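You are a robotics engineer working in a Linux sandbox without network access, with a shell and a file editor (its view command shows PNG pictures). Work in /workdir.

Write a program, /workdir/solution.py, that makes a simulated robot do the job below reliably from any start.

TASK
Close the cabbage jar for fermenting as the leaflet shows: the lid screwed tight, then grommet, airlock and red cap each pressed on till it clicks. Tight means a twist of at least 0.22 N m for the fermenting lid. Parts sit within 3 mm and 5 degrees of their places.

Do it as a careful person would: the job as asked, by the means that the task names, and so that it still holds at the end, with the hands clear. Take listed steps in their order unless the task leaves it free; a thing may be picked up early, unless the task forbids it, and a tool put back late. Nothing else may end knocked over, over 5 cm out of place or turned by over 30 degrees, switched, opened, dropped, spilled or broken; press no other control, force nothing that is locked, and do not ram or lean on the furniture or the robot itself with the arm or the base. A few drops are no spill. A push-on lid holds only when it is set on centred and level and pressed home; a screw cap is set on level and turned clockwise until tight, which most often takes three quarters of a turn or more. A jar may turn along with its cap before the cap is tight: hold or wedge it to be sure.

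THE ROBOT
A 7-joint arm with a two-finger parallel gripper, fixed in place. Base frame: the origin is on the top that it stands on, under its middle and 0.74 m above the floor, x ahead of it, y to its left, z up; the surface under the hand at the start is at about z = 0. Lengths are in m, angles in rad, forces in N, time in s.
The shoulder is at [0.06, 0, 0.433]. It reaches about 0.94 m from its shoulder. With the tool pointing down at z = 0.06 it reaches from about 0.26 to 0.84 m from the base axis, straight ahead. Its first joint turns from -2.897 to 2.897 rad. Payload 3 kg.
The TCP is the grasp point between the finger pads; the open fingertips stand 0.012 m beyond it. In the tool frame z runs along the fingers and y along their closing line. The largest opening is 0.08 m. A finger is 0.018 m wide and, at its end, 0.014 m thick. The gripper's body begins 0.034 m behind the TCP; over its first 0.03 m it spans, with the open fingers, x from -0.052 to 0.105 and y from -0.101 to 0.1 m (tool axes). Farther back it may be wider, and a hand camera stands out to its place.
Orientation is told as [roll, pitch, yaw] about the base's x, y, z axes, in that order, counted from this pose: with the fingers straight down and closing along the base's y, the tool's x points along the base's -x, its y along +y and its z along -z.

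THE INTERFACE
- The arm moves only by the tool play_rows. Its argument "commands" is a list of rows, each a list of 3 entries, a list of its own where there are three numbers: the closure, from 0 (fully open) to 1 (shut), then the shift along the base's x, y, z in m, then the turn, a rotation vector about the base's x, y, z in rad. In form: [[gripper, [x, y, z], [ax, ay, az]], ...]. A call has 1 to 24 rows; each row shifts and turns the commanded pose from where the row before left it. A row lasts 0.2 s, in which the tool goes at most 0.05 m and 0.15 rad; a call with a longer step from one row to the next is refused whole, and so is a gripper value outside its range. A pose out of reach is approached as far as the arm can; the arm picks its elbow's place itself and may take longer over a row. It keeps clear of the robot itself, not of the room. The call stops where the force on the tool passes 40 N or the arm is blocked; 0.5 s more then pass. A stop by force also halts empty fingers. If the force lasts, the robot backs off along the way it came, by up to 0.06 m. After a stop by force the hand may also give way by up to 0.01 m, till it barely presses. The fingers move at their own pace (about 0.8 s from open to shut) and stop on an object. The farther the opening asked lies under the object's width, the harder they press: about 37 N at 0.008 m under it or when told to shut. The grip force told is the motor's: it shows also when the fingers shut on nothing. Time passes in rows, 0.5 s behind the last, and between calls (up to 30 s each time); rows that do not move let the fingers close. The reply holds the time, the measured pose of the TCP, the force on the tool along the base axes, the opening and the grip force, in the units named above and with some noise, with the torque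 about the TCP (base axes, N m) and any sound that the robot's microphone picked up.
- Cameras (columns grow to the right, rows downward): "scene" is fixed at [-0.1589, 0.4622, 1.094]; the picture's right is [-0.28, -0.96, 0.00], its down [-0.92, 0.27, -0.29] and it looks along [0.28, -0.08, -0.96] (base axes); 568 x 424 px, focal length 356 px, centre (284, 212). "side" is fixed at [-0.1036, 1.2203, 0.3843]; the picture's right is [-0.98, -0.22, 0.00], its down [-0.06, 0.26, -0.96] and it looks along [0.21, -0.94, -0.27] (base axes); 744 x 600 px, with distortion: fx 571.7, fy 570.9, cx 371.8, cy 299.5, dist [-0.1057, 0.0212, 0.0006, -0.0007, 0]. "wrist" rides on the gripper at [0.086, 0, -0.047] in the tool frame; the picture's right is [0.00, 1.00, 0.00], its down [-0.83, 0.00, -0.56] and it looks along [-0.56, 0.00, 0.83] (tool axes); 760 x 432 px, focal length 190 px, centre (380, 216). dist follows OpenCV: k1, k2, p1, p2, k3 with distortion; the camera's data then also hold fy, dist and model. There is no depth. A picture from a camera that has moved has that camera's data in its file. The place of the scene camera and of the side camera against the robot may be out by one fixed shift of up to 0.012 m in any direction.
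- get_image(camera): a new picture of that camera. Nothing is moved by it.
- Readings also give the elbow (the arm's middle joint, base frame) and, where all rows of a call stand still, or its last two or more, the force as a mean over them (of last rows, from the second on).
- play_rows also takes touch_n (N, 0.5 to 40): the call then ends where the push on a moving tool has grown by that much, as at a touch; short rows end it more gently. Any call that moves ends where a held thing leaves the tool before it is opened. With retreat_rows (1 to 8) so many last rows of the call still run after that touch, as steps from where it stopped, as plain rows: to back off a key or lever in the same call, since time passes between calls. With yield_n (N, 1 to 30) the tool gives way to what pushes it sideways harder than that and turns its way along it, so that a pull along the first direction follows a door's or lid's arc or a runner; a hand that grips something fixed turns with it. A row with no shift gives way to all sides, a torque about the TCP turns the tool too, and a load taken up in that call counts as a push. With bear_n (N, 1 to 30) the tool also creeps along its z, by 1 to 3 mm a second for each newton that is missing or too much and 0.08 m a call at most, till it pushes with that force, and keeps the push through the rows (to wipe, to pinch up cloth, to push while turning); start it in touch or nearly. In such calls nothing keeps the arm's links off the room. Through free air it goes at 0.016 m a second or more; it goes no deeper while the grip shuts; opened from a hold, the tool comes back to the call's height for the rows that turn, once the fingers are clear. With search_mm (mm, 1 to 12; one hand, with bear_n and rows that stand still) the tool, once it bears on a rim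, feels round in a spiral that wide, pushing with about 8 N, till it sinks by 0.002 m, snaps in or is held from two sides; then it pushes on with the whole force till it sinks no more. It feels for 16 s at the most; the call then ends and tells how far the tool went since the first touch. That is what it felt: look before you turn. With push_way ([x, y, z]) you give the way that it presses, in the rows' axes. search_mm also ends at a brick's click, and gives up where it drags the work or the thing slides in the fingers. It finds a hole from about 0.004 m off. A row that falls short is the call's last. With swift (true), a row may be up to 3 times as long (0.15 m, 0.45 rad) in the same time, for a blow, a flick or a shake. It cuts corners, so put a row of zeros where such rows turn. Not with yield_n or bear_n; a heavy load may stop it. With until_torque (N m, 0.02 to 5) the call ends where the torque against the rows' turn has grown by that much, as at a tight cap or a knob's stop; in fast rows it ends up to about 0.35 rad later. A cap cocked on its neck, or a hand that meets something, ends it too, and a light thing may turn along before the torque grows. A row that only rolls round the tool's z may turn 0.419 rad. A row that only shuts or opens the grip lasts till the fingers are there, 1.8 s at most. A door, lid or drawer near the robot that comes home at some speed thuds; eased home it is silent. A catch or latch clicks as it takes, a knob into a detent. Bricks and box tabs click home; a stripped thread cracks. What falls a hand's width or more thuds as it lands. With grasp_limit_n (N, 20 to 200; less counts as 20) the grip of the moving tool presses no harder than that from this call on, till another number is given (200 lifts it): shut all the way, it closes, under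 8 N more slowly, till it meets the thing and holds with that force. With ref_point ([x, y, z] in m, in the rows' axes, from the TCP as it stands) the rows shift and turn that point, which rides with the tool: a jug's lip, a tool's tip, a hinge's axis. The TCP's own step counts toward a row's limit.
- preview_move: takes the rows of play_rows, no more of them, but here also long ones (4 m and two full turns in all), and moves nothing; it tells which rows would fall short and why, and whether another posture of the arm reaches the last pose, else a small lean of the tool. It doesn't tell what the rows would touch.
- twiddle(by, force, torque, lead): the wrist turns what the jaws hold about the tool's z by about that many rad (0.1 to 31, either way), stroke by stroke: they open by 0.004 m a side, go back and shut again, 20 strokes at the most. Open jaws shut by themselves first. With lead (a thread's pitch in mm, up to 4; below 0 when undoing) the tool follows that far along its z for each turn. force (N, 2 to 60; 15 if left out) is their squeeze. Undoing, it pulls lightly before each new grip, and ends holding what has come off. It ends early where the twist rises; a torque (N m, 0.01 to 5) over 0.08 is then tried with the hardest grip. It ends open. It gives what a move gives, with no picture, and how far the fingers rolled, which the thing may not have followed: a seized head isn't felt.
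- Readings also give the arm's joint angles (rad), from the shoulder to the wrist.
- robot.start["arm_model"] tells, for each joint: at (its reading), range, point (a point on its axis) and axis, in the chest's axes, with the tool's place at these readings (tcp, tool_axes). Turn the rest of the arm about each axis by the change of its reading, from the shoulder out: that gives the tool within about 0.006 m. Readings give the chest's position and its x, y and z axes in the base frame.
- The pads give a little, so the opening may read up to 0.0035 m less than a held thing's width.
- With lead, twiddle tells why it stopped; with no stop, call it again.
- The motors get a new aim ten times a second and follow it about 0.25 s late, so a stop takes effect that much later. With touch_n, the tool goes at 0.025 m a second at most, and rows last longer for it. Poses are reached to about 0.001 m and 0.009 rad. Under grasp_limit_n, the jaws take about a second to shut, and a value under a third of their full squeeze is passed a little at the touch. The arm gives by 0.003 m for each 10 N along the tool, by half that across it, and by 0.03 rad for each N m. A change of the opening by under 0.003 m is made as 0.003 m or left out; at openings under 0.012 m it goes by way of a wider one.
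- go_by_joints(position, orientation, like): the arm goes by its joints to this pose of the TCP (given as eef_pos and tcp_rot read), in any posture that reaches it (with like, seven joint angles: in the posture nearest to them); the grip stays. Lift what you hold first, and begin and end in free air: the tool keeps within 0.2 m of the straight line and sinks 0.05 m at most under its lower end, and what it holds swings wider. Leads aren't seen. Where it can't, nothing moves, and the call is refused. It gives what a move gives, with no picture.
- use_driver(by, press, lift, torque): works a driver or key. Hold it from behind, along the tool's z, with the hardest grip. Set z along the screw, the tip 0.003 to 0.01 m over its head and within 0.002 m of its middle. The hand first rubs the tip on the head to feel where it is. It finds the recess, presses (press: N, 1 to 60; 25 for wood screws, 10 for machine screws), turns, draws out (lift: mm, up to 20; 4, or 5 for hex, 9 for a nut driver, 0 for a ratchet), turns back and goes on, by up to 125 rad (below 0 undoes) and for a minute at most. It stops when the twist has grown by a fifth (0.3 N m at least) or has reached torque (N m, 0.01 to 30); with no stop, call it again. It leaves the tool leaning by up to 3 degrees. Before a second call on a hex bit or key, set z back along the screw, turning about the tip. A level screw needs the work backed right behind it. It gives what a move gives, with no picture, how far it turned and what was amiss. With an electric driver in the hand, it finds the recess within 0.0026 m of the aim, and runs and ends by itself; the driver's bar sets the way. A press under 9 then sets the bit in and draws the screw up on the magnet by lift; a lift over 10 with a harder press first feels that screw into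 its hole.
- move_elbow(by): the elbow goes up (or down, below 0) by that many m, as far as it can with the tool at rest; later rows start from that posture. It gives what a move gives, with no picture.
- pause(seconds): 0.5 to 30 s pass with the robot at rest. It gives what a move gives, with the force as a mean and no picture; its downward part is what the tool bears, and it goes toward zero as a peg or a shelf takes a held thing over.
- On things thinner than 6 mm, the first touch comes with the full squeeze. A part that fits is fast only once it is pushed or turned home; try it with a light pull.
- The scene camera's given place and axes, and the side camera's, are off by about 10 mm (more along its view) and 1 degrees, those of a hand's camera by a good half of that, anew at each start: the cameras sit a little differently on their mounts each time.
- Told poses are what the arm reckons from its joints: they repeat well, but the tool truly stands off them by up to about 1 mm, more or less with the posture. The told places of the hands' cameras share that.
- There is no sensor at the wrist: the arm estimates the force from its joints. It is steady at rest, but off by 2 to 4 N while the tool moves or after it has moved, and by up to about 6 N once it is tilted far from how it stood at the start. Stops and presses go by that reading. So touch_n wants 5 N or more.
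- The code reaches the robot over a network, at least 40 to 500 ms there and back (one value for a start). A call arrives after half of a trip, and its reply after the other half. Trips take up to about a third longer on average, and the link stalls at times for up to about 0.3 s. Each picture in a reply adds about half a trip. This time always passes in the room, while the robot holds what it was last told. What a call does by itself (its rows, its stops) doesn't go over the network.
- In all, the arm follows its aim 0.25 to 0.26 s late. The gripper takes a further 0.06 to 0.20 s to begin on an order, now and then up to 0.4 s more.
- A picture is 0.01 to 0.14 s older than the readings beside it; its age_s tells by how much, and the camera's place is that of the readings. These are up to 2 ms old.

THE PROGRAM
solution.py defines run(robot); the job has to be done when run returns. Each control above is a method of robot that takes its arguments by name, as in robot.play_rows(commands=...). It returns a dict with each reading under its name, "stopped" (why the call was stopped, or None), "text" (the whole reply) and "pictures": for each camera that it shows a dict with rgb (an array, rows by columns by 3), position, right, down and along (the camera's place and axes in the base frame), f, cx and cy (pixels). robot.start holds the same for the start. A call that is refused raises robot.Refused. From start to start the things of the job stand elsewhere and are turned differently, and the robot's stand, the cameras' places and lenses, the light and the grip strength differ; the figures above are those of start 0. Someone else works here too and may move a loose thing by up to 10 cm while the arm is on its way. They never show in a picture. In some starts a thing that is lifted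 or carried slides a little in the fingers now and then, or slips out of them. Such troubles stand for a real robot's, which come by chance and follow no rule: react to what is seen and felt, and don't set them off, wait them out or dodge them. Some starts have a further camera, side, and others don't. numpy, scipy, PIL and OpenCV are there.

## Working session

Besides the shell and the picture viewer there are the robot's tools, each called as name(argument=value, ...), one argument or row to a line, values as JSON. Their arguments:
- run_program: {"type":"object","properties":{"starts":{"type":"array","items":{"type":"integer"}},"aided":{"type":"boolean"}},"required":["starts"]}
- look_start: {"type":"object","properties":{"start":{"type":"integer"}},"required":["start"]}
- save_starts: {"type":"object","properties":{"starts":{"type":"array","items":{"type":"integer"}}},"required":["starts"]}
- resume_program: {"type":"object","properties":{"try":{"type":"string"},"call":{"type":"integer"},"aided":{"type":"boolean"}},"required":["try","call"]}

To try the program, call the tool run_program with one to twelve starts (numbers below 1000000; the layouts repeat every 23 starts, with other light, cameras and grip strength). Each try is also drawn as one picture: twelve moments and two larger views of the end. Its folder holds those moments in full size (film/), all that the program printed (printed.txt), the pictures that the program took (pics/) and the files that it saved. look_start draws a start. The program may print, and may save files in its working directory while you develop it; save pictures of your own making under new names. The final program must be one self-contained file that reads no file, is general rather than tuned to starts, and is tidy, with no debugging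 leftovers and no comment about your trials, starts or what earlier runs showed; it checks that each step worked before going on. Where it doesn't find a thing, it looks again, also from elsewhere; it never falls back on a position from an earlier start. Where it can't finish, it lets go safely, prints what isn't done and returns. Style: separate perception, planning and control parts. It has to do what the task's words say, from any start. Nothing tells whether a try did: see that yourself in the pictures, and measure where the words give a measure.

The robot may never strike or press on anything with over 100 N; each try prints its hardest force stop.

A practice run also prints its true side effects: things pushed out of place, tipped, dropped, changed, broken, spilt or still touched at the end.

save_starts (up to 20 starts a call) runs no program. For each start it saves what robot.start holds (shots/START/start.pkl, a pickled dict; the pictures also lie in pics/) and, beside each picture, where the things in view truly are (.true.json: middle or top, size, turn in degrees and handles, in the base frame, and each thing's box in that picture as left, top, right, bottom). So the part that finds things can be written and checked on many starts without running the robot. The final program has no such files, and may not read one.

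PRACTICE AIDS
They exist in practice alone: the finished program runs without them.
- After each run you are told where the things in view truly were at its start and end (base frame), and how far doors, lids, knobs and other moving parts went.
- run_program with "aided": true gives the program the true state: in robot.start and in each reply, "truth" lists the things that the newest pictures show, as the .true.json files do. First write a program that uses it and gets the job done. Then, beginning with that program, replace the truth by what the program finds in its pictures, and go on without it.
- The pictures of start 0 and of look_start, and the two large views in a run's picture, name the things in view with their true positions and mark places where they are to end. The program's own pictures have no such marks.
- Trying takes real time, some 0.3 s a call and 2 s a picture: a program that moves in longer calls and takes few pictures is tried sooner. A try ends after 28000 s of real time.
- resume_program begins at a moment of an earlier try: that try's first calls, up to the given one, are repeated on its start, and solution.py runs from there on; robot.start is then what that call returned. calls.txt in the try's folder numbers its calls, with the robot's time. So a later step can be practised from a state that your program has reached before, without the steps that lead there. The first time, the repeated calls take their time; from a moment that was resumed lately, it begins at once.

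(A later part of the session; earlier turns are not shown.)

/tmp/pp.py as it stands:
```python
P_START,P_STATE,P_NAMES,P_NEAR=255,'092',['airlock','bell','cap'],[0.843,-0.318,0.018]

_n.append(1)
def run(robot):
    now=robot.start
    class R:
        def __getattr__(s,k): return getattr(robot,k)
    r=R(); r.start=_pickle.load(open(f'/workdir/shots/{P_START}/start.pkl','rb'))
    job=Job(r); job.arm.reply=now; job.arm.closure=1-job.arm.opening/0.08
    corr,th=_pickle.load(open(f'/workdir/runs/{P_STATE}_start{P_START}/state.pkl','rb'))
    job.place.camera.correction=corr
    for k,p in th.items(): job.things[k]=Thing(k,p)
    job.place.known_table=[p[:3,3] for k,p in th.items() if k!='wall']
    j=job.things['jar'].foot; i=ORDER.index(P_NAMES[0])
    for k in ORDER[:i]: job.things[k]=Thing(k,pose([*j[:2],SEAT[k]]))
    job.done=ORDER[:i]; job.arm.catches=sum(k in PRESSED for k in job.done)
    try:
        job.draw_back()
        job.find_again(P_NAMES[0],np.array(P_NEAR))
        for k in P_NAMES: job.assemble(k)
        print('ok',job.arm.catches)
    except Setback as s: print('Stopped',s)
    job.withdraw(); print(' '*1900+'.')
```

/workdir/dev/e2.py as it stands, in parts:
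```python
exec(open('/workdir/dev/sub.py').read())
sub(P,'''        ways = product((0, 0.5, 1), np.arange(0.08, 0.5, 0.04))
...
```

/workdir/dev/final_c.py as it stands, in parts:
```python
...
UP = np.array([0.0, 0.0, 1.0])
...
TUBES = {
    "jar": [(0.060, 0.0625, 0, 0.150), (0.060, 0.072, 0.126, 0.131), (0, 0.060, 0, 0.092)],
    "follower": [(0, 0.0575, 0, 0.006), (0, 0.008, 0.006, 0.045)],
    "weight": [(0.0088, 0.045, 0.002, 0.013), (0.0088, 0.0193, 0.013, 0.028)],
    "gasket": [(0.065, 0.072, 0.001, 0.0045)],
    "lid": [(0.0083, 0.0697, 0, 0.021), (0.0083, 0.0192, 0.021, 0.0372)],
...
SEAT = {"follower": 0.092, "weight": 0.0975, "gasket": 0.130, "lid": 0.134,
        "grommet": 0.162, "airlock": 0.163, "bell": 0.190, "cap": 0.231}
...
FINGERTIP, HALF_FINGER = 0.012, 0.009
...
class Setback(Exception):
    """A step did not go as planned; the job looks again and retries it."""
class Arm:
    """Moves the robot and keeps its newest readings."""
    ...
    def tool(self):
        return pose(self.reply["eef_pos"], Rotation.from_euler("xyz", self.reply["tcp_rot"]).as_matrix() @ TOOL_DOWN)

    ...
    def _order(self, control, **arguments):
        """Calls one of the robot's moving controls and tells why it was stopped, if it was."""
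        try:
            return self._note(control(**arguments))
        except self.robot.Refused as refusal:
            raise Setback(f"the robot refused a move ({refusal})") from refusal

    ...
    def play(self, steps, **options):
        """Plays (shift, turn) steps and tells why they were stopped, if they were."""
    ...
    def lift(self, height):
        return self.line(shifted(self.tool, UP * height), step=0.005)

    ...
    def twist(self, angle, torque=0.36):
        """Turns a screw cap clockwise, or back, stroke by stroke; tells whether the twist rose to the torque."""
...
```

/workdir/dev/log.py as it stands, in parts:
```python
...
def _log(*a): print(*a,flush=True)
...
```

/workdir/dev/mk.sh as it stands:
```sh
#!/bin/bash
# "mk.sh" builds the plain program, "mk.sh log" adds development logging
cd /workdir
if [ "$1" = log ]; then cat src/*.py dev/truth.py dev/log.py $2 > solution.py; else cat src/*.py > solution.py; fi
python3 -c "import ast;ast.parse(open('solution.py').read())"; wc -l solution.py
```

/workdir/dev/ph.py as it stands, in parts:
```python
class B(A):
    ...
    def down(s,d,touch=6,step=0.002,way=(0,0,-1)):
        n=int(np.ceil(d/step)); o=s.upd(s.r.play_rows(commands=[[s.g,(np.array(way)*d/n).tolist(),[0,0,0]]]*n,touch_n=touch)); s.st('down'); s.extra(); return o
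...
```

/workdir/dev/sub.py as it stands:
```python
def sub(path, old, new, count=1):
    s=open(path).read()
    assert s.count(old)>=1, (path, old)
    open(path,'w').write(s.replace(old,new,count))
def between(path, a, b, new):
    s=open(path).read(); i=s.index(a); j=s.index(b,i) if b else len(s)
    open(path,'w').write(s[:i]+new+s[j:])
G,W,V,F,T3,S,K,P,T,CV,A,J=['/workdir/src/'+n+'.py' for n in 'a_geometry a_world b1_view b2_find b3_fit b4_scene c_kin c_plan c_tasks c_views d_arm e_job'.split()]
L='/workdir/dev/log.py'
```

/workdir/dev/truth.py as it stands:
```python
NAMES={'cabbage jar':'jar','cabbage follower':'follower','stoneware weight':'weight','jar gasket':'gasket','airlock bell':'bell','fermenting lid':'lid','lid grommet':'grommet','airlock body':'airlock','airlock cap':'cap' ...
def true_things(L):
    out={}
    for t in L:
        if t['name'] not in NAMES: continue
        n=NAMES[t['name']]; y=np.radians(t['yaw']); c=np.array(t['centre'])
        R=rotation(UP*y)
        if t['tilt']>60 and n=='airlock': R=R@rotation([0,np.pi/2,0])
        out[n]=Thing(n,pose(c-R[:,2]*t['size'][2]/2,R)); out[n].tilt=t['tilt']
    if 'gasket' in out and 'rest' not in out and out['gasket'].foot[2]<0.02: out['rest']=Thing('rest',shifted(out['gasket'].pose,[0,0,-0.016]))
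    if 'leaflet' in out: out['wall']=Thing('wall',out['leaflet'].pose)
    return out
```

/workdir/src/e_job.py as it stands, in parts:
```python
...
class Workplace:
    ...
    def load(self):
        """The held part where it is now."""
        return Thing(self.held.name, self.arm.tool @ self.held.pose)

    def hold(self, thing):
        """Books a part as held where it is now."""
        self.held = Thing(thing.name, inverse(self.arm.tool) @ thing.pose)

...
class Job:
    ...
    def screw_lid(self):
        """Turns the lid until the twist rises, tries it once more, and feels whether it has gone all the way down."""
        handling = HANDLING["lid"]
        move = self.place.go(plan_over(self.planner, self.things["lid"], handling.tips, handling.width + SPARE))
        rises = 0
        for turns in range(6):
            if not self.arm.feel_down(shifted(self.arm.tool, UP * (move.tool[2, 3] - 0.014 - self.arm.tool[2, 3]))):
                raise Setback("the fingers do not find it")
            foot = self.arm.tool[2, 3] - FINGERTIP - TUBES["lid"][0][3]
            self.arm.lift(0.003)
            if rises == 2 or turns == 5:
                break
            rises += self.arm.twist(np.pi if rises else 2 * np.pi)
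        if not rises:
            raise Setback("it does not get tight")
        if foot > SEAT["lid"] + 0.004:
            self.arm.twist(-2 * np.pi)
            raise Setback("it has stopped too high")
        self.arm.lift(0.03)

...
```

```bash
cd /workdir && for d in $(ls -d runs/* | tail -2); do echo $d; grep -v "^   stop" $d/printed.txt | cut -c1-250; done
```

```text
runs/106_start294
start t 324.7 [0.3528, -0.0898, 0.1723] -0.353 [0.01, 0.04, 0.01] None None  {'jar': ([0.353, -0.09, 0.075], 144.0), 'lid': ([0.353, -0.09, 0.155], 141.0)} rel 3.0
tw 40 0.5 t 330.2 [0.353, -0.0898, 0.172] -0.848 [-0.05, 0.06, 0.02] 0.506 1  {'jar': ([0.353, -0.09, 0.075], 144.0), 'lid': ([0.353, -0.09, 0.155], 112.0)} rel 32.0
tw 40 0.5 t 335.8 [0.3528, -0.0898, 0.1716] -1.347 [-0.08, 0.14, -0.09] 0.506 1  {'jar': ([0.353, -0.09, 0.075], 144.0), 'lid': ([0.353, -0.09, 0.154], 84.0)} rel 60.0
tw 40 0.5 t 341.3 [0.3527, -0.0898, 0.1713] -1.848 [0.01, 0.12, -0.08] 0.506 1  {'jar': ([0.353, -0.09, 0.075], 144.0), 'lid': ([0.353, -0.09, 0.154], 56.0)} rel 88.0
tw 40 0.5 t 354.1 [0.3527, -0.0894, 0.1712] -1.387 [0.14, 0.23, -0.16] 0.506 1  {'jar': ([0.353, -0.09, 0.075], 144.0), 'lid': ([0.353, -0.09, 0.154], 27.0)} rel 117.0
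tw 40 0.5 t 359.7 [0.3529, -0.0896, 0.1709] -1.883 [0.02, 0.13, -0.11] 0.506 1  {'jar': ([0.353, -0.09, 0.075], 144.0), 'lid': ([0.353, -0.09, 0.153], -2.0)} rel 146.0
tw 40 0.5 t 372.5 [0.3528, -0.0902, 0.1708] -1.424 [0.11, 0.0, -0.08] 0.506 1  {'jar': ([0.353, -0.09, 0.075], 144.0), 'lid': ([0.353, -0.09, 0.153], -30.0)} rel 174.0
tw 40 0.5 t 385.1 [0.3527, -0.0905, 0.1705] -1.543 [0.12, 0.17, -0.1] 0.017 2 the twist at the wrist rose to t {'jar': ([0.353, -0.09, 0.075], 143.0), 'lid': ([0.353, -0.09, 0.153], -41.0)} rel 184.0
tw 40 0.5 t 405.1 [0.3529, -0.0905, 0.1705] -0.777 [0.0, 0.09, -0.11] 0.0 2 the twist at the wrist rose to t {'jar': ([0.352, -0.09, 0.075], 143.0), 'lid': ([0.352, -0.09, 0.153], -38.0)} rel 181.0
tw 40 0.5 t 419.1 [0.352, -0.0906, 0.1703] -1.189 [-0.03, -0.03, -0.11] 0.244 2 the twist at the wrist rose to t {'jar': ([0.352, -0.089, 0.075], 132.0), 'lid': ([0.352, -0.089, 0.153], -53.0)} rel 185.0
tw 40 0.5 t 432.3 [0.3535, -0.0918, 0.1715] -1.679 [0.05, 0.13, -0.19] 0.506 2  {'jar': ([0.353, -0.089, 0.075], 104.0), 'lid': ([0.353, -0.089, 0.153], -80.0)} rel 184.0
tw 40 0.5 t 452.8 [0.353, -0.0904, 0.1709] -1.184 [0.03, 0.07, -0.14] 0.297 2 the twist at the wrist rose to t {'jar': ([0.353, -0.089, 0.075], 101.0), 'lid': ([0.353, -0.089, 0.153], -83.0)} rel 184.0
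tw 40 0.5 t 465.2 [0.3525, -0.0905, 0.1704] -1.188 [0.07, 0.12, -0.04] 0.017 2 the twist at the wrist rose to t {'jar': ([0.352, -0.089, 0.075], 98.0), 'lid': ([0.352, -0.089, 0.153], -83.0)} rel 181.0
                                                                                                                                                                                                                                                          
runs/107_start284
start t 374.4 [0.3114, 0.2108, 0.1724] 1.569 [-0.09, 0.28, -0.1] None None  {'jar': ([0.312, 0.211, 0.075], -96.0), 'lid': ([0.312, 0.211, 0.155], -56.0)} rel 320.0
tw 40 0.5 t 380.7 [0.3117, 0.2108, 0.1725] 1.068 [-0.08, 0.24, 0.0] 0.506 1  {'jar': ([0.312, 0.211, 0.075], -96.0), 'lid': ([0.312, 0.211, 0.155], -85.0)} rel 349.0
tw 40 0.5 t 387.2 [0.3118, 0.2107, 0.1722] 0.565 [-0.1, 0.08, 0.09] 0.506 1  {'jar': ([0.312, 0.211, 0.075], -96.0), 'lid': ([0.312, 0.211, 0.154], -113.0)} rel 17.0
tw 40 0.5 t 393.4 [0.3115, 0.2112, 0.172] 0.071 [-0.02, 0.19, 0.11] 0.506 1  {'jar': ([0.312, 0.211, 0.075], -96.0), 'lid': ([0.312, 0.211, 0.154], -142.0)} rel 46.0
tw 40 0.5 t 399.6 [0.3117, 0.2103, 0.1714] -0.431 [-0.15, 0.27, 0.09] 0.506 1  {'jar': ([0.312, 0.211, 0.075], -96.0), 'lid': ([0.312, 0.211, 0.154], -170.0)} rel 74.0
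tw 40 0.5 t 405.8 [0.3115, 0.2113, 0.1709] -0.932 [-0.15, 0.37, 0.02] 0.506 1  {'jar': ([0.312, 0.211, 0.075], -96.0), 'lid': ([0.312, 0.211, 0.153], 161.0)} rel 103.0
tw 40 0.5 t 419.2 [0.3108, 0.2102, 0.1703] -0.468 [-0.12, 0.37, 0.25] 0.506 1  {'jar': ([0.312, 0.211, 0.075], -96.0), 'lid': ([0.312, 0.211, 0.153], 138.0)} rel 126.0
tw 40 0.5 t 432.8 [0.3109, 0.2109, 0.1702] -0.602 [-0.09, 0.29, 0.11] 0.035 2 the twist at the wrist rose to t {'jar': ([0.312, 0.211, 0.075], -96.0), 'lid': ([0.312, 0.211, 0.153], 129.0)} rel 135.0
tw 40 0.5 t 446.1 [0.3108, 0.211, 0.17] -0.658 [-0.07, 0.33, 0.13] 0.017 2 the twist at the wrist rose to t {'jar': ([0.312, 0.211, 0.075], -96.0), 'lid': ([0.312, 0.211, 0.153], 127.0)} rel 137.0
tw 40 0.5 t 466.3 [0.3109, 0.2105, 0.1694] 0.105 [-0.32, 0.31, 0.02] 0.017 2 the twist at the wrist rose to t {'jar': ([0.312, 0.211, 0.075], -96.0), 'lid': ([0.312, 0.211, 0.153], 128.0)} rel 136.0
tw 40 0.5 t 479.6 [0.3108, 0.2105, 0.1693] 0.028 [-0.14, 0.04, -0.12] 0.017 2 the twist at the wrist rose to t {'jar': ([0.312, 0.211, 0.075], -96.0), 'lid': ([0.312, 0.211, 0.153], 131.0)} rel 133.0
tw 40 0.5 t 492.9 [0.3105, 0.2107, 0.169] -0.152 [0.01, 0.14, 0.04] 0.035 2 the twist at the wrist rose to t {'jar': ([0.312, 0.211, 0.075], -97.0), 'lid': ([0.312, 0.211, 0.153], 126.0)} rel 137.0
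tw 40 0.5 t 506.1 [0.3101, 0.21, 0.1688] -0.197 [-0.09, 0.06, -0.16] 0.017 2 the twist at the wrist rose to t {'jar': ([0.311, 0.211, 0.075], -100.0), 'lid': ([0.311, 0.211, 0.153], 123.0)} rel 137.0
                                                                                                                                                                                                                                                          
```

```bash
cd /workdir && cat > /tmp/probe_tw.py <<'EOF'
def run(robot):
    arm=Arm(robot)
    def show(tag):
        r=arm.reply
        o=robot.get_image(camera='wrist'); T={NAMES.get(t['name']):t for t in o.get('truth',[])}
        rel=(T['jar']['yaw']-T['lid']['yaw'])%360 if 'jar' in T and 'lid' in T else None
        print(tag,'yaw %.1f'%np.degrees(r['tcp_rot'][2]),r['contact_force'],r['wrist_torque'],(r['stopped'] or '')[:32],'jar',T['jar']['yaw'] if 'jar' in T else None,'lid',T['lid']['yaw'],T['lid']['foot_top_z'][0],'rel',rel)
        return rel
    show('start')
    arm._order(robot.twiddle,by=2.45,force=15,torque=0.3,lead=4.0); show('tw')
    arm.closure=1; arm.hold(5); show('grip')
    for i in range(60):
        arm.play([(-UP*0.004*0.0175/6.28,-UP*0.0175)]+[arm.STILL]*2); rel=show('cw %d'%i)
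        if arm.reply['wrist_torque'][2]>0.7: break
    for i in range(22):
        arm.play([(UP*0.004*0.0175/6.28,UP*0.0175)]+[arm.STILL]*2); show('ccw %d'%i)
    print(' '*1900+'.')
EOF
dev/mk.sh log /tmp/probe_tw.py
```

```text
2276 solution.py
```

resume_program(
  try="099_start289",
  call=247,
  aided=true,
)

```text
start 289: the program ran to its end; ended at 559 s after 169 calls; force stops 0; side effects: kraut lid is still touched; picture: runs/108_start289/film.png
truly, at the start (base frame, m): cabbage jar middle [0.509, -0.013, 0.075], turned 128.0 degrees; cabbage follower middle [0.369, 0.239, 0.023], turned -166.0 degrees; stoneware weight middle [0.585, 0.309, 0.014], turned -52.0 degrees; jar gasket middle [0.736, 0.075, 0.018], turned -111.0 degrees; airlock bell middle [0.378, -0.046, 0.018], turned -130.0 degrees; fermenting lid middle [0.375, -0.219, 0.019], turned -135.0 degrees; lid grommet middle [0.217, -0.312, 0.009], turned -16.0 degrees; airlock body middle [0.241, -0.048, 0.018], turned 49.0 degrees; airlock cap middle [0.23, -0.228, 0.006], turned -44.0 degrees
truly, at the end (base frame, m): cabbage jar middle [0.509, -0.013, 0.075], turned 119.0 degrees; cabbage follower middle [0.51, -0.013, 0.115], turned 121.0 degrees; stoneware weight middle [0.51, -0.012, 0.111], turned 50.0 degrees; jar gasket middle [0.508, -0.013, 0.132], turned -110.0 degrees; airlock bell middle [0.378, -0.046, 0.018], turned -130.0 degrees; fermenting lid middle [0.509, -0.013, 0.153], turned 7.0 degrees; lid grommet middle [0.217, -0.312, 0.009], turned -16.0 degrees; airlock body middle [0.241, -0.048, 0.018], turned 49.0 degrees; airlock cap middle [0.23, -0.228, 0.006], turned -44.0 degrees; gasket rest middle [0.736, 0.075, 0.008], turned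 -111.0 degrees; airlock block middle [0.247, -0.12, 0.012], turned -135.0 degrees; sauerkraut leaflet middle [0.487, -0.396, 0.133], turned -129.0 degrees
0.01, 0.13, -0.22]  jar 119.0 lid 1.0 0.134 rel 118.0
ccw 16 yaw -153.5 [0.5, -0.5, 1.3] [0.12, 0.15, -0.24]  jar 119.0 lid 2.0 0.134 rel 117.0
ccw 17 yaw -152.6 [-0.5, 0.8, 3.7] [-0.03, 0.05, -0.14]  jar 119.0 lid 3.0 0.134 rel 116.0
ccw 18 yaw -151.3 [-0.8, 1.8, 1.2] [0.01, 0.03, -0.18]  jar 119.0 lid 4.0 0.134 rel 115.0
ccw 19 yaw -150.5 [-2.5, 2.5, 4.6] [0.0, -0.18, 0.09]  jar 119.0 lid 5.0 0.134 rel 114.0
ccw 20 yaw -149.4 [-3.3, 3.5, 6.2] [-0.13, -0.07, 0.05]  jar 119.0 lid 6.0 0.134 rel 113.0
ccw 21 yaw -148.2 [-2.2, 4.5, -0.9] [-0.22, -0.01, -0.05]  jar 119.0 lid 7.0 0.134 rel 112.0
                                                                                                                                                                                                                                                                                                                                                                                                                                                                                                                                                                                                                                                                                                                                                                                                                                                                                                                                                                                                                                                                                                                                                                                                                                                                                                                                                                                                                                                                                                                                                                                                                                                                                                              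                                                                                                                                                                                                                                                              .
```

```bash
cd /workdir && for d in $(ls -d runs/* | tail -1); do echo $d; grep -v "^   stop" $d/printed.txt | cut -c1-150; done
```

```text
runs/108_start289
start yaw -90.1 [1.0, 0.4, -0.3] [0.02, 0.29, -0.25]  jar 128.0 lid 174.0 0.136 rel 314.0
tw yaw -110.3 [0.2, 0.7, 1.4] [-0.06, 0.07, 0.06]  jar 128.0 lid 34.0 0.135 rel 94.0
grip yaw -110.3 [0.7, 0.7, 1.6] [-0.07, 0.08, 0.03]  jar 128.0 lid 34.0 0.135 rel 94.0
cw 0 yaw -111.1 [0.3, 0.6, 1.6] [-0.03, 0.09, 0.12]  jar 128.0 lid 33.0 0.135 rel 95.0
cw 1 yaw -112.1 [0.8, 0.7, 1.2] [0.09, 0.11, 0.1]  jar 128.0 lid 32.0 0.135 rel 96.0
cw 2 yaw -113.1 [0.2, 0.7, 1.1] [0.02, 0.06, 0.13]  jar 128.0 lid 31.0 0.135 rel 97.0
cw 3 yaw -113.9 [0.2, 0.2, 1.3] [0.03, 0.01, 0.02]  jar 128.0 lid 30.0 0.135 rel 98.0
cw 4 yaw -114.9 [0.3, 1.1, 1.1] [-0.17, -0.02, -0.07]  jar 128.0 lid 29.0 0.135 rel 99.0
cw 5 yaw -115.9 [0.0, 0.8, 1.4] [-0.2, -0.02, -0.06]  jar 128.0 lid 28.0 0.135 rel 100.0
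cw 6 yaw -116.9 [0.2, 0.4, 1.3] [-0.1, -0.04, -0.14]  jar 128.0 lid 27.0 0.135 rel 101.0
cw 7 yaw -117.9 [0.3, -0.1, 1.1] [-0.1, -0.04, -0.17]  jar 128.0 lid 26.0 0.135 rel 102.0
cw 8 yaw -118.9 [0.1, 0.0, 0.8] [-0.16, -0.14, -0.05]  jar 128.0 lid 25.0 0.135 rel 103.0
cw 9 yaw -119.9 [0.3, -0.6, 1.0] [0.0, -0.04, -0.04]  jar 128.0 lid 24.0 0.135 rel 104.0
cw 10 yaw -120.9 [0.3, -0.9, 0.5] [-0.01, 0.0, -0.11]  jar 128.0 lid 23.0 0.135 rel 105.0
cw 11 yaw -122.2 [1.5, -0.4, 0.5] [0.06, 0.09, 0.12]  jar 128.0 lid 22.0 0.135 rel 106.0
cw 12 yaw -123.2 [1.8, -0.7, 0.2] [0.1, 0.14, -0.04]  jar 128.0 lid 21.0 0.135 rel 107.0
cw 13 yaw -124.0 [1.0, -0.8, -0.1] [0.06, 0.04, 0.03]  jar 128.0 lid 20.0 0.135 rel 108.0
cw 14 yaw -125.0 [0.4, -0.2, 0.8] [0.18, -0.04, 0.07]  jar 128.0 lid 19.0 0.135 rel 109.0
cw 15 yaw -125.8 [0.0, 0.1, 0.3] [0.0, -0.04, 0.16]  jar 128.0 lid 18.0 0.134 rel 110.0
cw 16 yaw -126.7 [-0.1, -0.2, 0.7] [0.11, -0.11, 0.31]  jar 128.0 lid 17.0 0.134 rel 111.0
cw 17 yaw -128.1 [-0.1, -0.1, 0.7] [0.01, -0.08, 0.18]  jar 128.0 lid 16.0 0.134 rel 112.0
cw 18 yaw -128.9 [0.4, -0.1, 0.2] [-0.02, -0.15, 0.15]  jar 128.0 lid 15.0 0.134 rel 113.0
cw 19 yaw -129.7 [0.5, -0.8, -2.9] [-0.08, -0.01, 0.24]  jar 128.0 lid 14.0 0.134 rel 114.0
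cw 20 yaw -130.9 [0.3, 0.0, -3.3] [-0.12, -0.09, 0.35]  jar 128.0 lid 13.0 0.134 rel 115.0
cw 21 yaw -131.7 [0.4, 0.0, -3.3] [-0.15, -0.14, 0.36]  jar 128.0 lid 13.0 0.134 rel 115.0
cw 22 yaw -132.8 [0.7, 0.1, -2.9] [-0.07, -0.02, 0.52]  jar 128.0 lid 11.0 0.134 rel 117.0
cw 23 yaw -133.8 [0.5, 0.5, -2.8] [-0.01, -0.12, 0.32]  jar 127.0 lid 10.0 0.134 rel 117.0
cw 24 yaw -134.5 [-0.1, -0.5, 0.6] [-0.08, -0.1, 0.25]  jar 127.0 lid 10.0 0.134 rel 117.0
cw 25 yaw -135.5 [0.0, -1.2, -3.2] [0.0, -0.04, 0.27]  jar 127.0 lid 9.0 0.134 rel 118.0
cw 26 yaw -136.7 [-2.4, 2.1, -2.9] [0.02, -0.12, 0.32]  jar 127.0 lid 7.0 0.134 rel 120.0
cw 27 yaw -137.9 [-1.3, 2.4, -3.1] [0.1, -0.04, 0.29]  jar 126.0 lid 6.0 0.134 rel 120.0
cw 28 yaw -138.5 [-0.6, 0.2, 0.1] [-0.14, -0.19, 0.36]  jar 126.0 lid 6.0 0.134 rel 120.0
cw 29 yaw -139.6 [-0.3, -0.2, 0.0] [-0.15, -0.07, 0.49]  jar 126.0 lid 5.0 0.134 rel 121.0
cw 30 yaw -140.7 [-0.3, -0.4, -0.8] [-0.17, 0.03, 0.39]  jar 126.0 lid 4.0 0.134 rel 122.0
cw 31 yaw -141.7 [-0.9, -0.5, -0.4] [-0.1, 0.0, 0.39]  jar 126.0 lid 3.0 0.134 rel 123.0
cw 32 yaw -142.7 [0.1, -1.6, -3.3] [-0.03, 0.08, 0.24]  jar 125.0 lid 2.0 0.134 rel 123.0
cw 33 yaw -143.7 [-1.1, -2.0, -0.3] [0.14, -0.02, 0.31]  jar 125.0 lid 1.0 0.134 rel 124.0
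cw 34 yaw -144.7 [-3.4, -1.4, 0.1] [0.11, -0.03, 0.2]  jar 125.0 lid 0.0 0.134 rel 125.0
cw 35 yaw -145.8 [0.0, -1.3, -2.8] [0.01, 0.02, 0.32]  jar 124.0 lid -1.0 0.134 rel 125.0
cw 36 yaw -146.6 [-0.2, -1.2, -1.5] [0.18, 0.05, 0.22]  jar 124.0 lid -2.0 0.134 rel 126.0
cw 37 yaw -147.6 [-0.5, -2.3, -0.3] [0.27, -0.03, 0.38]  jar 124.0 lid -3.0 0.134 rel 127.0
cw 38 yaw -148.6 [-0.6, -3.0, -1.0] [0.03, -0.1, 0.26]  jar 124.0 lid -4.0 0.134 rel 128.0
cw 39 yaw -149.5 [-3.0, -4.1, -0.9] [0.37, -0.04, 0.21]  jar 123.0 lid -5.0 0.134 rel 128.0
cw 40 yaw -150.6 [-1.1, 1.5, -2.3] [-0.01, -0.05, 0.3]  jar 123.0 lid -6.0 0.134 rel 129.0
cw 41 yaw -151.6 [-0.2, -1.8, -2.8] [0.11, -0.02, 0.25]  jar 123.0 lid -7.0 0.134 rel 130.0
cw 42 yaw -152.7 [-1.1, -2.5, -1.6] [0.26, 0.07, 0.08]  jar 123.0 lid -8.0 0.134 rel 131.0
cw 43 yaw -153.9 [-1.1, 0.9, -1.5] [-0.05, 0.05, 0.17]  jar 122.0 lid -9.0 0.134 rel 131.0
cw 44 yaw -154.4 [0.7, -1.8, -1.2] [0.02, -0.02, 0.2]  jar 122.0 lid -9.0 0.134 rel 131.0
cw 45 yaw -155.5 [-0.9, -0.8, -0.1] [-0.04, -0.25, 0.37]  jar 122.0 lid -10.0 0.134 rel 132.0
cw 46 yaw -156.6 [-0.4, -0.1, 0.6] [-0.04, -0.21, 0.44]  jar 121.0 lid -11.0 0.134 rel 132.0
cw 47 yaw -157.4 [0.2, -0.9, -1.1] [0.06, -0.05, 0.38]  jar 121.0 lid -12.0 0.134 rel 133.0
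cw 48 yaw -158.1 [0.6, -1.0, -1.0] [0.07, -0.05, 0.61]  jar 121.0 lid -12.0 0.134 rel 133.0
cw 49 yaw -159.5 [0.3, -2.2, -1.9] [0.26, 0.03, 0.23]  jar 121.0 lid -13.0 0.134 rel 134.0
cw 50 yaw -160.4 [-0.6, -1.5, -1.0] [0.24, 0.1, 0.41]  jar 120.0 lid -13.0 0.134 rel 133.0
cw 51 yaw -161.3 [-2.4, 1.4, -0.6] [-0.02, 0.13, 0.29]  jar 120.0 lid -13.0 0.134 rel 133.0
cw 52 yaw -162.4 [-0.1, -0.1, -1.4] [-0.01, 0.15, 0.29]  jar 120.0 lid -13.0 0.134 rel 133.0
cw 53 yaw -163.4 [-1.6, 0.3, -0.3] [-0.24, 0.01, 0.27]  jar 120.0 lid -14.0 0.134 rel 134.0
cw 54 yaw -164.7 [-0.8, 0.3, -0.6] [0.13, -0.03, 0.3]  jar 119.0 lid -14.0 0.134 rel 133.0
cw 55 yaw -165.5 [-3.8, 2.3, 0.9] [0.08, -0.08, 0.27]  jar 119.0 lid -14.0 0.134 rel 133.0
cw 56 yaw -166.7 [-1.6, 1.4, 1.1] [-0.31, -0.07, 0.37]  jar 119.0 lid -14.0 0.134 rel 133.0
cw 57 yaw -167.7 [-0.6, 0.0, 3.3] [-0.14, 0.12, 0.15]  jar 119.0 lid -14.0 0.134 rel 133.0
cw 58 yaw -168.7 [-1.2, 0.9, 3.7] [-0.14, -0.02, 0.35]  jar 119.0 lid -14.0 0.134 rel 133.0
cw 59 yaw -169.7 [0.3, 0.8, 3.1] [0.15, 0.03, 0.39]  jar 119.0 lid -14.0 0.134 rel 133.0
ccw 0 yaw -169.7 [-1.0, 0.7, 3.8] [0.05, -0.08, -0.14]  jar 119.0 lid -14.0 0.134 rel 133.0
ccw 1 yaw -169.0 [-0.9, 1.2, 3.8] [-0.09, -0.09, -0.23]  jar 119.0 lid -13.0 0.134 rel 132.0
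ccw 2 yaw -168.0 [-1.0, 1.0, 3.6] [0.07, -0.09, -0.33]  jar 119.0 lid -12.0 0.134 rel 131.0
ccw 3 yaw -167.1 [-0.9, 1.3, 3.1] [0.16, -0.04, -0.37]  jar 119.0 lid -11.0 0.134 rel 130.0
ccw 4 yaw -165.7 [-3.4, 3.8, 4.3] [0.02, -0.14, -0.41]  jar 119.0 lid -10.0 0.134 rel 129.0
ccw 5 yaw -165.0 [-1.6, 1.4, 3.6] [-0.08, -0.22, -0.43]  jar 119.0 lid -9.0 0.134 rel 128.0
ccw 6 yaw -164.0 [-1.4, 1.6, 3.8] [-0.11, -0.19, -0.46]  jar 119.0 lid -8.0 0.134 rel 127.0
ccw 7 yaw -163.0 [-1.7, 1.6, 3.8] [-0.25, -0.2, -0.5]  jar 119.0 lid -7.0 0.134 rel 126.0
ccw 8 yaw -161.9 [-2.5, 1.2, 4.3] [-0.16, -0.13, -0.42]  jar 119.0 lid -6.0 0.134 rel 125.0
ccw 9 yaw -161.1 [-2.3, 0.8, 4.0] [-0.12, -0.2, -0.46]  jar 119.0 lid -6.0 0.134 rel 125.0
ccw 10 yaw -159.6 [-4.8, 2.4, 4.4] [-0.13, -0.33, -0.25]  jar 119.0 lid -4.0 0.134 rel 123.0
ccw 11 yaw -158.7 [-2.3, 0.2, 3.7] [-0.08, -0.21, -0.33]  jar 119.0 lid -3.0 0.134 rel 122.0
ccw 12 yaw -157.7 [-4.1, 2.3, 4.4] [-0.26, -0.23, -0.18]  jar 119.0 lid -2.0 0.134 rel 121.0
ccw 13 yaw -156.8 [-1.7, -0.1, 3.6] [0.06, -0.25, -0.16]  jar 119.0 lid -1.0 0.134 rel 120.0
ccw 14 yaw -155.7 [-2.4, 1.8, 3.0] [0.1, -0.14, -0.28]  jar 119.0 lid 0.0 0.134 rel 119.0
ccw 15 yaw -154.4 [0.7, -0.5, 1.7] [-0.01, 0.13, -0.22]  jar 119.0 lid 1.0 0.134 rel 118.0
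ccw 16 yaw -153.5 [0.5, -0.5, 1.3] [0.12, 0.15, -0.24]  jar 119.0 lid 2.0 0.134 rel 117.0
ccw 17 yaw -152.6 [-0.5, 0.8, 3.7] [-0.03, 0.05, -0.14]  jar 119.0 lid 3.0 0.134 rel 116.0
ccw 18 yaw -151.3 [-0.8, 1.8, 1.2] [0.01, 0.03, -0.18]  jar 119.0 lid 4.0 0.134 rel 115.0
ccw 19 yaw -150.5 [-2.5, 2.5, 4.6] [0.0, -0.18, 0.09]  jar 119.0 lid 5.0 0.134 rel 114.0
ccw 20 yaw -149.4 [-3.3, 3.5, 6.2] [-0.13, -0.07, 0.05]  jar 119.0 lid 6.0 0.134 rel 113.0
ccw 21 yaw -148.2 [-2.2, 4.5, -0.9] [-0.22, -0.01, -0.05]  jar 119.0 lid 7.0 0.134 rel 112.0
                                                                                                                                                      
```

```bash
cd /workdir && cat > /tmp/probe_tw.py <<'EOF'
def run(robot):
    r=robot.start
    print(r['eef_pos'],r.get('fingers rolled'),r.get('strokes'),r['stopped'])
    print(' '*1900+'.')
EOF
dev/mk.sh log /tmp/probe_tw.py
```

```text
2263 solution.py
```

resume_program(
  try="099_start284",
  call=199,
)

```text
start 284: the program ran to its end; ended at 404 s after 0 calls; force stops 0; side effects: none; picture: runs/109_start284/film.png
truly, at the start (base frame, m): cabbage jar middle [0.312, 0.211, 0.075], turned -96.0 degrees; cabbage follower middle [0.111, 0.304, 0.023], turned -75.0 degrees; stoneware weight middle [0.266, 0.59, 0.014], turned -105.0 degrees; jar gasket middle [0.424, 0.464, 0.018], turned -84.0 degrees; airlock bell middle [0.281, -0.156, 0.018], turned 53.0 degrees; fermenting lid middle [0.377, 0.035, 0.019], turned -95.0 degrees; lid grommet middle [0.22, -0.211, 0.009], turned -138.0 degrees; airlock body middle [0.452, 0.205, 0.018], turned -119.0 degrees; airlock cap middle [0.434, -0.127, 0.006], turned -17.0 degrees; gasket rest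 middle [0.424, 0.464, 0.008], turned -84.0 degrees
truly, at the end (base frame, m): cabbage jar middle [0.313, 0.211, 0.075], turned -97.0 degrees; cabbage follower middle [0.312, 0.211, 0.115], turned -116.0 degrees; stoneware weight middle [0.314, 0.211, 0.111], turned -136.0 degrees; jar gasket middle [0.314, 0.211, 0.132], turned -104.0 degrees; airlock bell middle [0.281, -0.156, 0.018], turned 53.0 degrees; fermenting lid middle [0.313, 0.211, 0.153], turned 123.0 degrees; lid grommet middle [0.22, -0.211, 0.009], turned -138.0 degrees; airlock body middle [0.452, 0.205, 0.018], turned -119.0 degrees; airlock cap middle [0.434, -0.127, 0.006], turned -17.0 degrees; airlock block middle [0.26, -0.01, 0.012], turned -90.0 degrees; gasket rest middle [0.424, 0.464, 0.008], turned -84.0 degrees
[0.3115, 0.2109, 0.1717] 3.491 4 the twist at the wrist rose to the torque asked for
                                                                                                                                                                                                                                                                                                                                                                                                                                                                                                                                                                                                                                                                                                                                                                                                                                                                                                                                                                                                                                                                                                                                                                                                                                                                                                                                                                                                                                                                                                                                                                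                                                                                                                                                                                                                                                                                                                                                                                                            .
```

resume_program(
  try="099_start284",
  call=202,
)

```text
start 284: the program ran to its end; ended at 428 s after 0 calls; force stops 0; side effects: none; picture: runs/110_start284/film.png
truly, at the start (base frame, m): cabbage jar middle [0.312, 0.211, 0.075], turned -96.0 degrees; cabbage follower middle [0.111, 0.304, 0.023], turned -75.0 degrees; stoneware weight middle [0.266, 0.59, 0.014], turned -105.0 degrees; jar gasket middle [0.424, 0.464, 0.018], turned -84.0 degrees; airlock bell middle [0.281, -0.156, 0.018], turned 53.0 degrees; fermenting lid middle [0.377, 0.035, 0.019], turned -95.0 degrees; lid grommet middle [0.22, -0.211, 0.009], turned -138.0 degrees; airlock body middle [0.452, 0.205, 0.018], turned -119.0 degrees; airlock cap middle [0.434, -0.127, 0.006], turned -17.0 degrees; gasket rest middle [0.424, 0.464, 0.008], turned -84.0 degrees
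truly, at the end (base frame, m): cabbage jar middle [0.311, 0.211, 0.075], turned -107.0 degrees; cabbage follower middle [0.311, 0.211, 0.115], turned -125.0 degrees; stoneware weight middle [0.312, 0.21, 0.111], turned -144.0 degrees; jar gasket middle [0.312, 0.211, 0.132], turned -113.0 degrees; airlock bell middle [0.281, -0.156, 0.018], turned 53.0 degrees; fermenting lid middle [0.311, 0.211, 0.153], turned 114.0 degrees; lid grommet middle [0.22, -0.211, 0.009], turned -138.0 degrees; airlock body middle [0.452, 0.205, 0.018], turned -119.0 degrees; airlock cap middle [0.434, -0.127, 0.006], turned -17.0 degrees; airlock block middle [0.26, -0.01, 0.012], turned -90.0 degrees; gasket rest middle [0.424, 0.464, 0.008], turned -84.0 degrees
[0.3103, 0.2102, 0.172] 3.142 3 None
                                                                                                                                                                                                                                                                                                                                                                                                                                                                                                                                                                                                                                                                                                                                                                                                                                                                                                                                                                                                                                                                                                                                                                                                                                                                                                                                                                                                                                                                                                                                                                                                                                                                    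                                                                                                                                                                                                                                                                                                        .
```

```bash
cd /workdir && for d in $(ls -d runs/* | tail -2); do echo $d; grep -v "^   stop" $d/printed.txt | cut -c1-150; done; python3 - <<'EOF'
import glob,re
import numpy as np
rows=[]
for d in sorted(glob.glob('runs/0[7-9]*_start*')):
    try: t=open(d+'/printed.txt').read()
    except: continue
    m=re.search(r'^screw_lid.*?^press_home lid',t,re.S|re.M)
    if not m: continue
    seq=[]
    for l in m.group(0).splitlines():
        z=re.search(r'stop t \S+ \[\S+, \S+, (\S+)\]',l)
        if z: seq.append('R' if 'rose' in l else '%.1f'%((float(z.group(1))-0.033-0.134)*1000))
    print(d[5:],' '.join(seq))
EOF
```

```text
runs/109_start284
[0.3115, 0.2109, 0.1717] 3.491 4 the twist at the wrist rose to the torque asked for
                                                                                                                                                      
runs/110_start284
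[0.3103, 0.2102, 0.172] 3.142 3 None
                                                                                                                                                      
074_start200 7.0 3.2 R 1.1 R 0.9
074_start202 7.4 3.4 R 1.4 R 1.4
074_start208 6.9 3.2 R 0.9 R 0.9
074_start209 6.7 3.0 R 0.9 R 0.8
078_start202 7.4 3.4 R 1.3 R 1.4
078_start206 7.1 2.9 R 0.8 R 0.9
081_start212 7.0 3.1 R 0.9 R 1.3
081_start213 6.5 2.5 R 0.4 R 0.4
081_start216 7.1 3.3 R 1.3 R 1.2
081_start217 7.2 3.3 R 1.5 R 1.7
081_start218 6.9 3.1 R 1.1 R 1.1
081_start219 6.8 2.9 R 1.2 R 1.0
081_start220 6.7 3.0 R 1.0 R 0.7
081_start221 7.7 3.6 R 1.8 R 1.2
081_start222 7.0 3.2 R 1.1 R 1.0
081_start223 7.5 3.6 R 1.5 R 1.5
085_start214 7.2 3.5 R 1.4 R 1.2
085_start215 7.2 3.2 R 1.2 R 1.0
087_start224 7.0 3.1 R 1.1 R 0.9
087_start225 7.3 3.2 R 1.3 R 1.1
087_start226 7.0 3.0 R 0.9 R 1.1
087_start227 6.9 3.0 R 1.0 R 1.0
087_start228 6.9 2.6 R 1.0 R 0.9
087_start229 6.5 2.4 R 0.8 R 0.3
087_start230 7.2 3.3 R 1.2 R 1.2
087_start231 6.9 3.1 R 1.1 R 1.2
087_start232 7.1 3.2 R 1.1 R 1.2
087_start233 6.2 2.5 R 0.7 R 0.4
087_start234 7.0 3.2 R 1.1 R 1.1
087_start235 7.4 3.5 R 1.4 R 1.4
092_start248 7.0 3.5 R 1.3 R 1.5
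092_start249 7.2 3.2 R 1.4 R 1.1
092_start250 7.1 3.1 R 1.0 R 0.9
092_start251 7.4 3.3 R 1.1 R 1.2
092_start252 6.7 2.5 R 0.9 R 0.8
092_start253 6.9 3.0 R 0.7 R 1.0
092_start254 7.5 3.6 R 1.8 R 1.6
092_start255 7.3 3.1 R 1.1 R 1.2
092_start256 6.8 2.9 R 1.0 R 1.1
092_start257 6.7 2.5 R 0.7 R 0.7
092_start258 6.9 3.1 R 0.9 R 0.7
092_start259 6.7 2.8 R 0.7 R 0.8
096_start260 7.1 2.9 R 0.8 R 1.1
096_start261 7.0 2.8 R 0.9 R 0.9
096_start262 6.8 2.7 R 0.8 R 0.8
096_start263 6.9 3.1 R 1.3 R 1.2
096_start264 7.2 3.3 R 1.4 R 1.2
096_start265 7.1 3.2 R 1.3 R 1.1
096_start266 7.1 3.2 R 1.0 R 1.3
096_start267 7.3 3.4 R 1.3 R 1.2
096_start268 7.5 3.6 R 1.2 R 1.2
096_start269 7.3 3.6 R 1.5 1.4 R 1.4
096_start270 6.7 2.8 R 0.8 R 0.8
096_start271 6.8 2.9 R 0.8 R 1.2
```

```bash
cd /workdir && ls runs/096_start261 runs/096_start261/pics | head -20; grep -l -i "torque" runs/*/solution.py | wc -l; for f in runs/0[0-6]*/printed.txt; do if grep -q -i "hold\b.*torque\|undo\|back torque\|tight" $f; then echo $f; fi; done | head -20
```

```text
runs/096_start261:
calls.txt
film
film.png
fits.pkl
pics
printed.txt
solution.py
state.pkl

runs/096_start261/pics:
000_scene.json
000_scene.png
000_side.json
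000_side.png
000_wrist.json
000_wrist.png
005_wrist.json
005_wrist.png
008_wrist.json
285
runs/029_start2/printed.txt
runs/029_start5/printed.txt
runs/029_start8/printed.txt
runs/054_start18/printed.txt
runs/068_start200/printed.txt
```

```bash
cd /workdir && python3 - <<'EOF'
import glob,pickle
import numpy as np
out=[]
for d in sorted(glob.glob('runs/0[7-9]*_start*')):
    try: rec=pickle.load(open(d+'/fits.pkl','rb'))[3]
    except Exception as e: continue
    rest=None; fin=[]
    for r in rec:
        T=r['truth']
        if 'lid' in T and 'jar' in T:
            l,j=T['lid'],T['jar']
            if np.hypot(*(np.array(l['centre'])-j['centre'])[:2])<0.004:
                rel=(j['yaw']-l['yaw'])%360
                if abs(l['centre'][2]-0.159)<0.0015: rest=rel
                if abs(l['centre'][2]-0.153)<0.0011: fin.append(rel)
    if rest is not None and fin:
        out.append((fin[0]-rest)%360); print(d[5:],out[-1],(fin[-1]-rest)%360,end=' | ')
print(); print(sorted(out))
EOF
for d in 029_start2 054_start18 068_start200; do echo == $d; grep -i "tight\|undo\|torque" runs/$d/printed.txt | cut -c1-200 | head -8; done
```

```text
074_start200 181.0 181.0 | 074_start202 180.0 180.0 | 074_start208 180.0 180.0 | 074_start209 180.0 180.0 | 078_start202 181.0 181.0 | 078_start206 181.0 181.0 | 081_start212 179.0 179.0 | 081_start213 180.0 180.0 | 081_start216 179.0 179.0 | 081_start217 180.0 180.0 | 081_start218 179.0 179.0 | 081_start219 179.0 179.0 | 081_start220 180.0 180.0 | 081_start221 180.0 180.0 | 081_start222 179.0 179.0 | 081_start223 180.0 180.0 | 085_start214 180.0 180.0 | 085_start215 181.0 181.0 | 087_start224 180.0 180.0 | 087_start225 180.0 180.0 | 087_start226 180.0 180.0 | 087_start227 180.0 180.0 | 087_start228 180.0 180.0 | 087_start229 180.0 180.0 |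 087_start230 180.0 180.0 | 087_start231 180.0 180.0 | 087_start232 180.0 180.0 | 087_start233 180.0 180.0 | 087_start234 180.0 180.0 | 087_start235 179.0 179.0 | 092_start248 181.0 181.0 | 092_start249 180.0 179.0 | 092_start250 180.0 180.0 | 092_start251 180.0 180.0 | 092_start252 180.0 180.0 | 092_start253 180.0 180.0 | 092_start254 181.0 181.0 | 092_start255 180.0 180.0 | 092_start256 180.0 180.0 | 092_start257 180.0 180.0 | 092_start258 179.0 179.0 | 092_start259 181.0 181.0 | 096_start260 180.0 180.0 | 096_start261 180.0 180.0 | 096_start262 180.0 180.0 | 096_start263 180.0 180.0 | 096_start264 181.0 181.0 | 096_start265 179.0 179.0 | 096_start266 180.0 180.0 | 096_start267 180.0 180.0 | 096_start268 180.0 180.0 | 096_start269 181.0 181.0 | 096_start270 179.0 179.0 | 096_start271 180.0 180.0 | 
[179.0, 179.0, 179.0, 179.0, 179.0, 179.0, 179.0, 179.0, 179.0, 180.0, 180.0, 180.0, 180.0, 180.0, 180.0, 180.0, 180.0, 180.0, 180.0, 180.0, 180.0, 180.0, 180.0, 180.0, 180.0, 180.0, 180.0, 180.0, 180.0, 180.0, 180.0, 180.0, 180.0, 180.0, 180.0, 180.0, 180.0, 180.0, 180.0, 180.0, 180.0, 180.0, 180.0, 180.0, 180.0, 181.0, 181.0, 181.0, 181.0, 181.0, 181.0, 181.0, 181.0, 181.0]
== 029_start2
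   stop t 469.5 [0.4193, -0.0893, 0.1683] [-0.9, 1.2, 0.5] stopped in row 3: the torque grew by the amount asked; the commanded p
lid: it does not get tight; looking again
   stop t 569.1 [0.4207, -0.0901, 0.1682] [-0.8, 0.0, 1.7] stopped in row 2: the torque grew by the amount asked; the commanded p
   stop t 580.8 [0.4211, -0.0907, 0.168] [0.0, 0.1, 1.0] stopped in row 3: the torque grew by the amount asked; the commanded p
== 054_start18
lid: it does not get tight
== 068_start200
lid: it does not get tight
```

```bash
cd /workdir && cat > /tmp/ed.py <<'EOF'
exec(open('/workdir/dev/sub.py').read())
sub(J,'''        """Turns the lid until the twist rises, tries it once more, and feels whether it has gone all the way down."""
''','''        """Turns the lid until the twist rises with the lid felt all the way down, and gives it a last short turn.

        Long turns on a lid that is already tight would drag the jar about.
        """
''')
sub(J,'''            foot = self.arm.tool[2, 3] - FINGERTIP - TUBES["lid"][0][3]
            self.arm.lift(0.003)
            if rises == 2 or turns == 5:
                break
''','''            gap = self.arm.tool[2, 3] - FINGERTIP - TUBES["lid"][0][3] - SEAT["lid"]
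            self.arm.lift(0.003)
            if (rises and gap < 0.0023) or rises == 2 or turns == 5:
                break
''')
sub(J,'''        if foot > SEAT["lid"] + 0.004:
            self.arm.twist(-2 * np.pi)
            raise Setback("it has stopped too high")
''','''        if gap > 0.004:
            self.arm.twist(-2 * np.pi)
            raise Setback("it has stopped too high")
        self.arm.twist(0.5)
''')
EOF
python3 /tmp/ed.py; grep -n "def screw_lid" -A28 src/e_job.py
cat > /tmp/probe_tw.py <<'EOF'
_tw=Arm.twist
def _rel(self):
    o=self.robot.get_image(camera='wrist'); T={NAMES.get(t['name']):t for t in o.get('truth',[])}
    return (T['jar']['centre'][:2],T['jar']['yaw'],(T['jar']['yaw']-T['lid']['yaw'])%360) if 'jar' in T and 'lid' in T else None
def _twist(self,angle,*a):
    if not hasattr(self,'_r0'): self._r0=_rel(self)
    r=_tw(self,angle,*a); n=_rel(self)
    _log('TWIST %.1f'%angle,r,self.reply.get('fingers rolled'),self.reply['stopped'] and self.reply['stopped'][:20],n and self._r0 and 'jar moved %.1f turned %d lid %d'%(1000*np.hypot(*(np.array(n[0])-self._r0[0])),n[1]-self._r0[1],(n[2]-self._r0[2])%360))
    return r
Arm.twist=_twist
EOF
dev/mk.sh log /tmp/probe_tw.py; cat dev/res.sh
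```

```text
362:    def screw_lid(self):
363-        """Turns the lid until the twist rises with the lid felt all the way down, and gives it a last short turn.
364-
365-        Long turns on a lid that is already tight would drag the jar about.
366-        """
367-        handling = HANDLING["lid"]
368-        move = self.place.go(plan_over(self.planner, self.things["lid"], handling.tips, handling.width + SPARE))
369-        rises = 0
370-        for turns in range(6):
371-            if not self.arm.feel_down(shifted(self.arm.tool, UP * (move.tool[2, 3] - 0.014 - self.arm.tool[2, 3]))):
372-                raise Setback("the fingers do not find it")
373-            gap = self.arm.tool[2, 3] - FINGERTIP - TUBES["lid"][0][3] - SEAT["lid"]
374-            self.arm.lift(0.003)
375-            if (rises and gap < 0.0023) or rises == 2 or turns == 5:
376-                break
377-            rises += self.arm.twist(np.pi if rises else 2 * np.pi)
378-        if not rises:
379-            raise Setback("it does not get tight")
380-        if gap > 0.004:
381-            self.arm.twist(-2 * np.pi)
382-            raise Setback("it has stopped too high")
383-        self.arm.twist(0.5)
384-        self.arm.lift(0.03)
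385-
386-    def press_home(self, name):
387-        """Presses on the topmost push fit until each one so far has clicked in and none has come out again."""
388-        fits = [part for part in stacked_before(name) + [name] if part in PRESSED]
389-        for attempt in range(4):
390-            if self.arm.catches >= len(fits):
2273 solution.py
#!/bin/bash
# res.sh START STATE_RUN "['names']" "[near]"
cd /workdir; echo "P_START,P_STATE,P_NAMES,P_NEAR=$1,'$2',$3,$4" > /tmp/pp.py; cat dev/probe_resume.py >> /tmp/pp.py; dev/mk.sh log /tmp/pp.py
```

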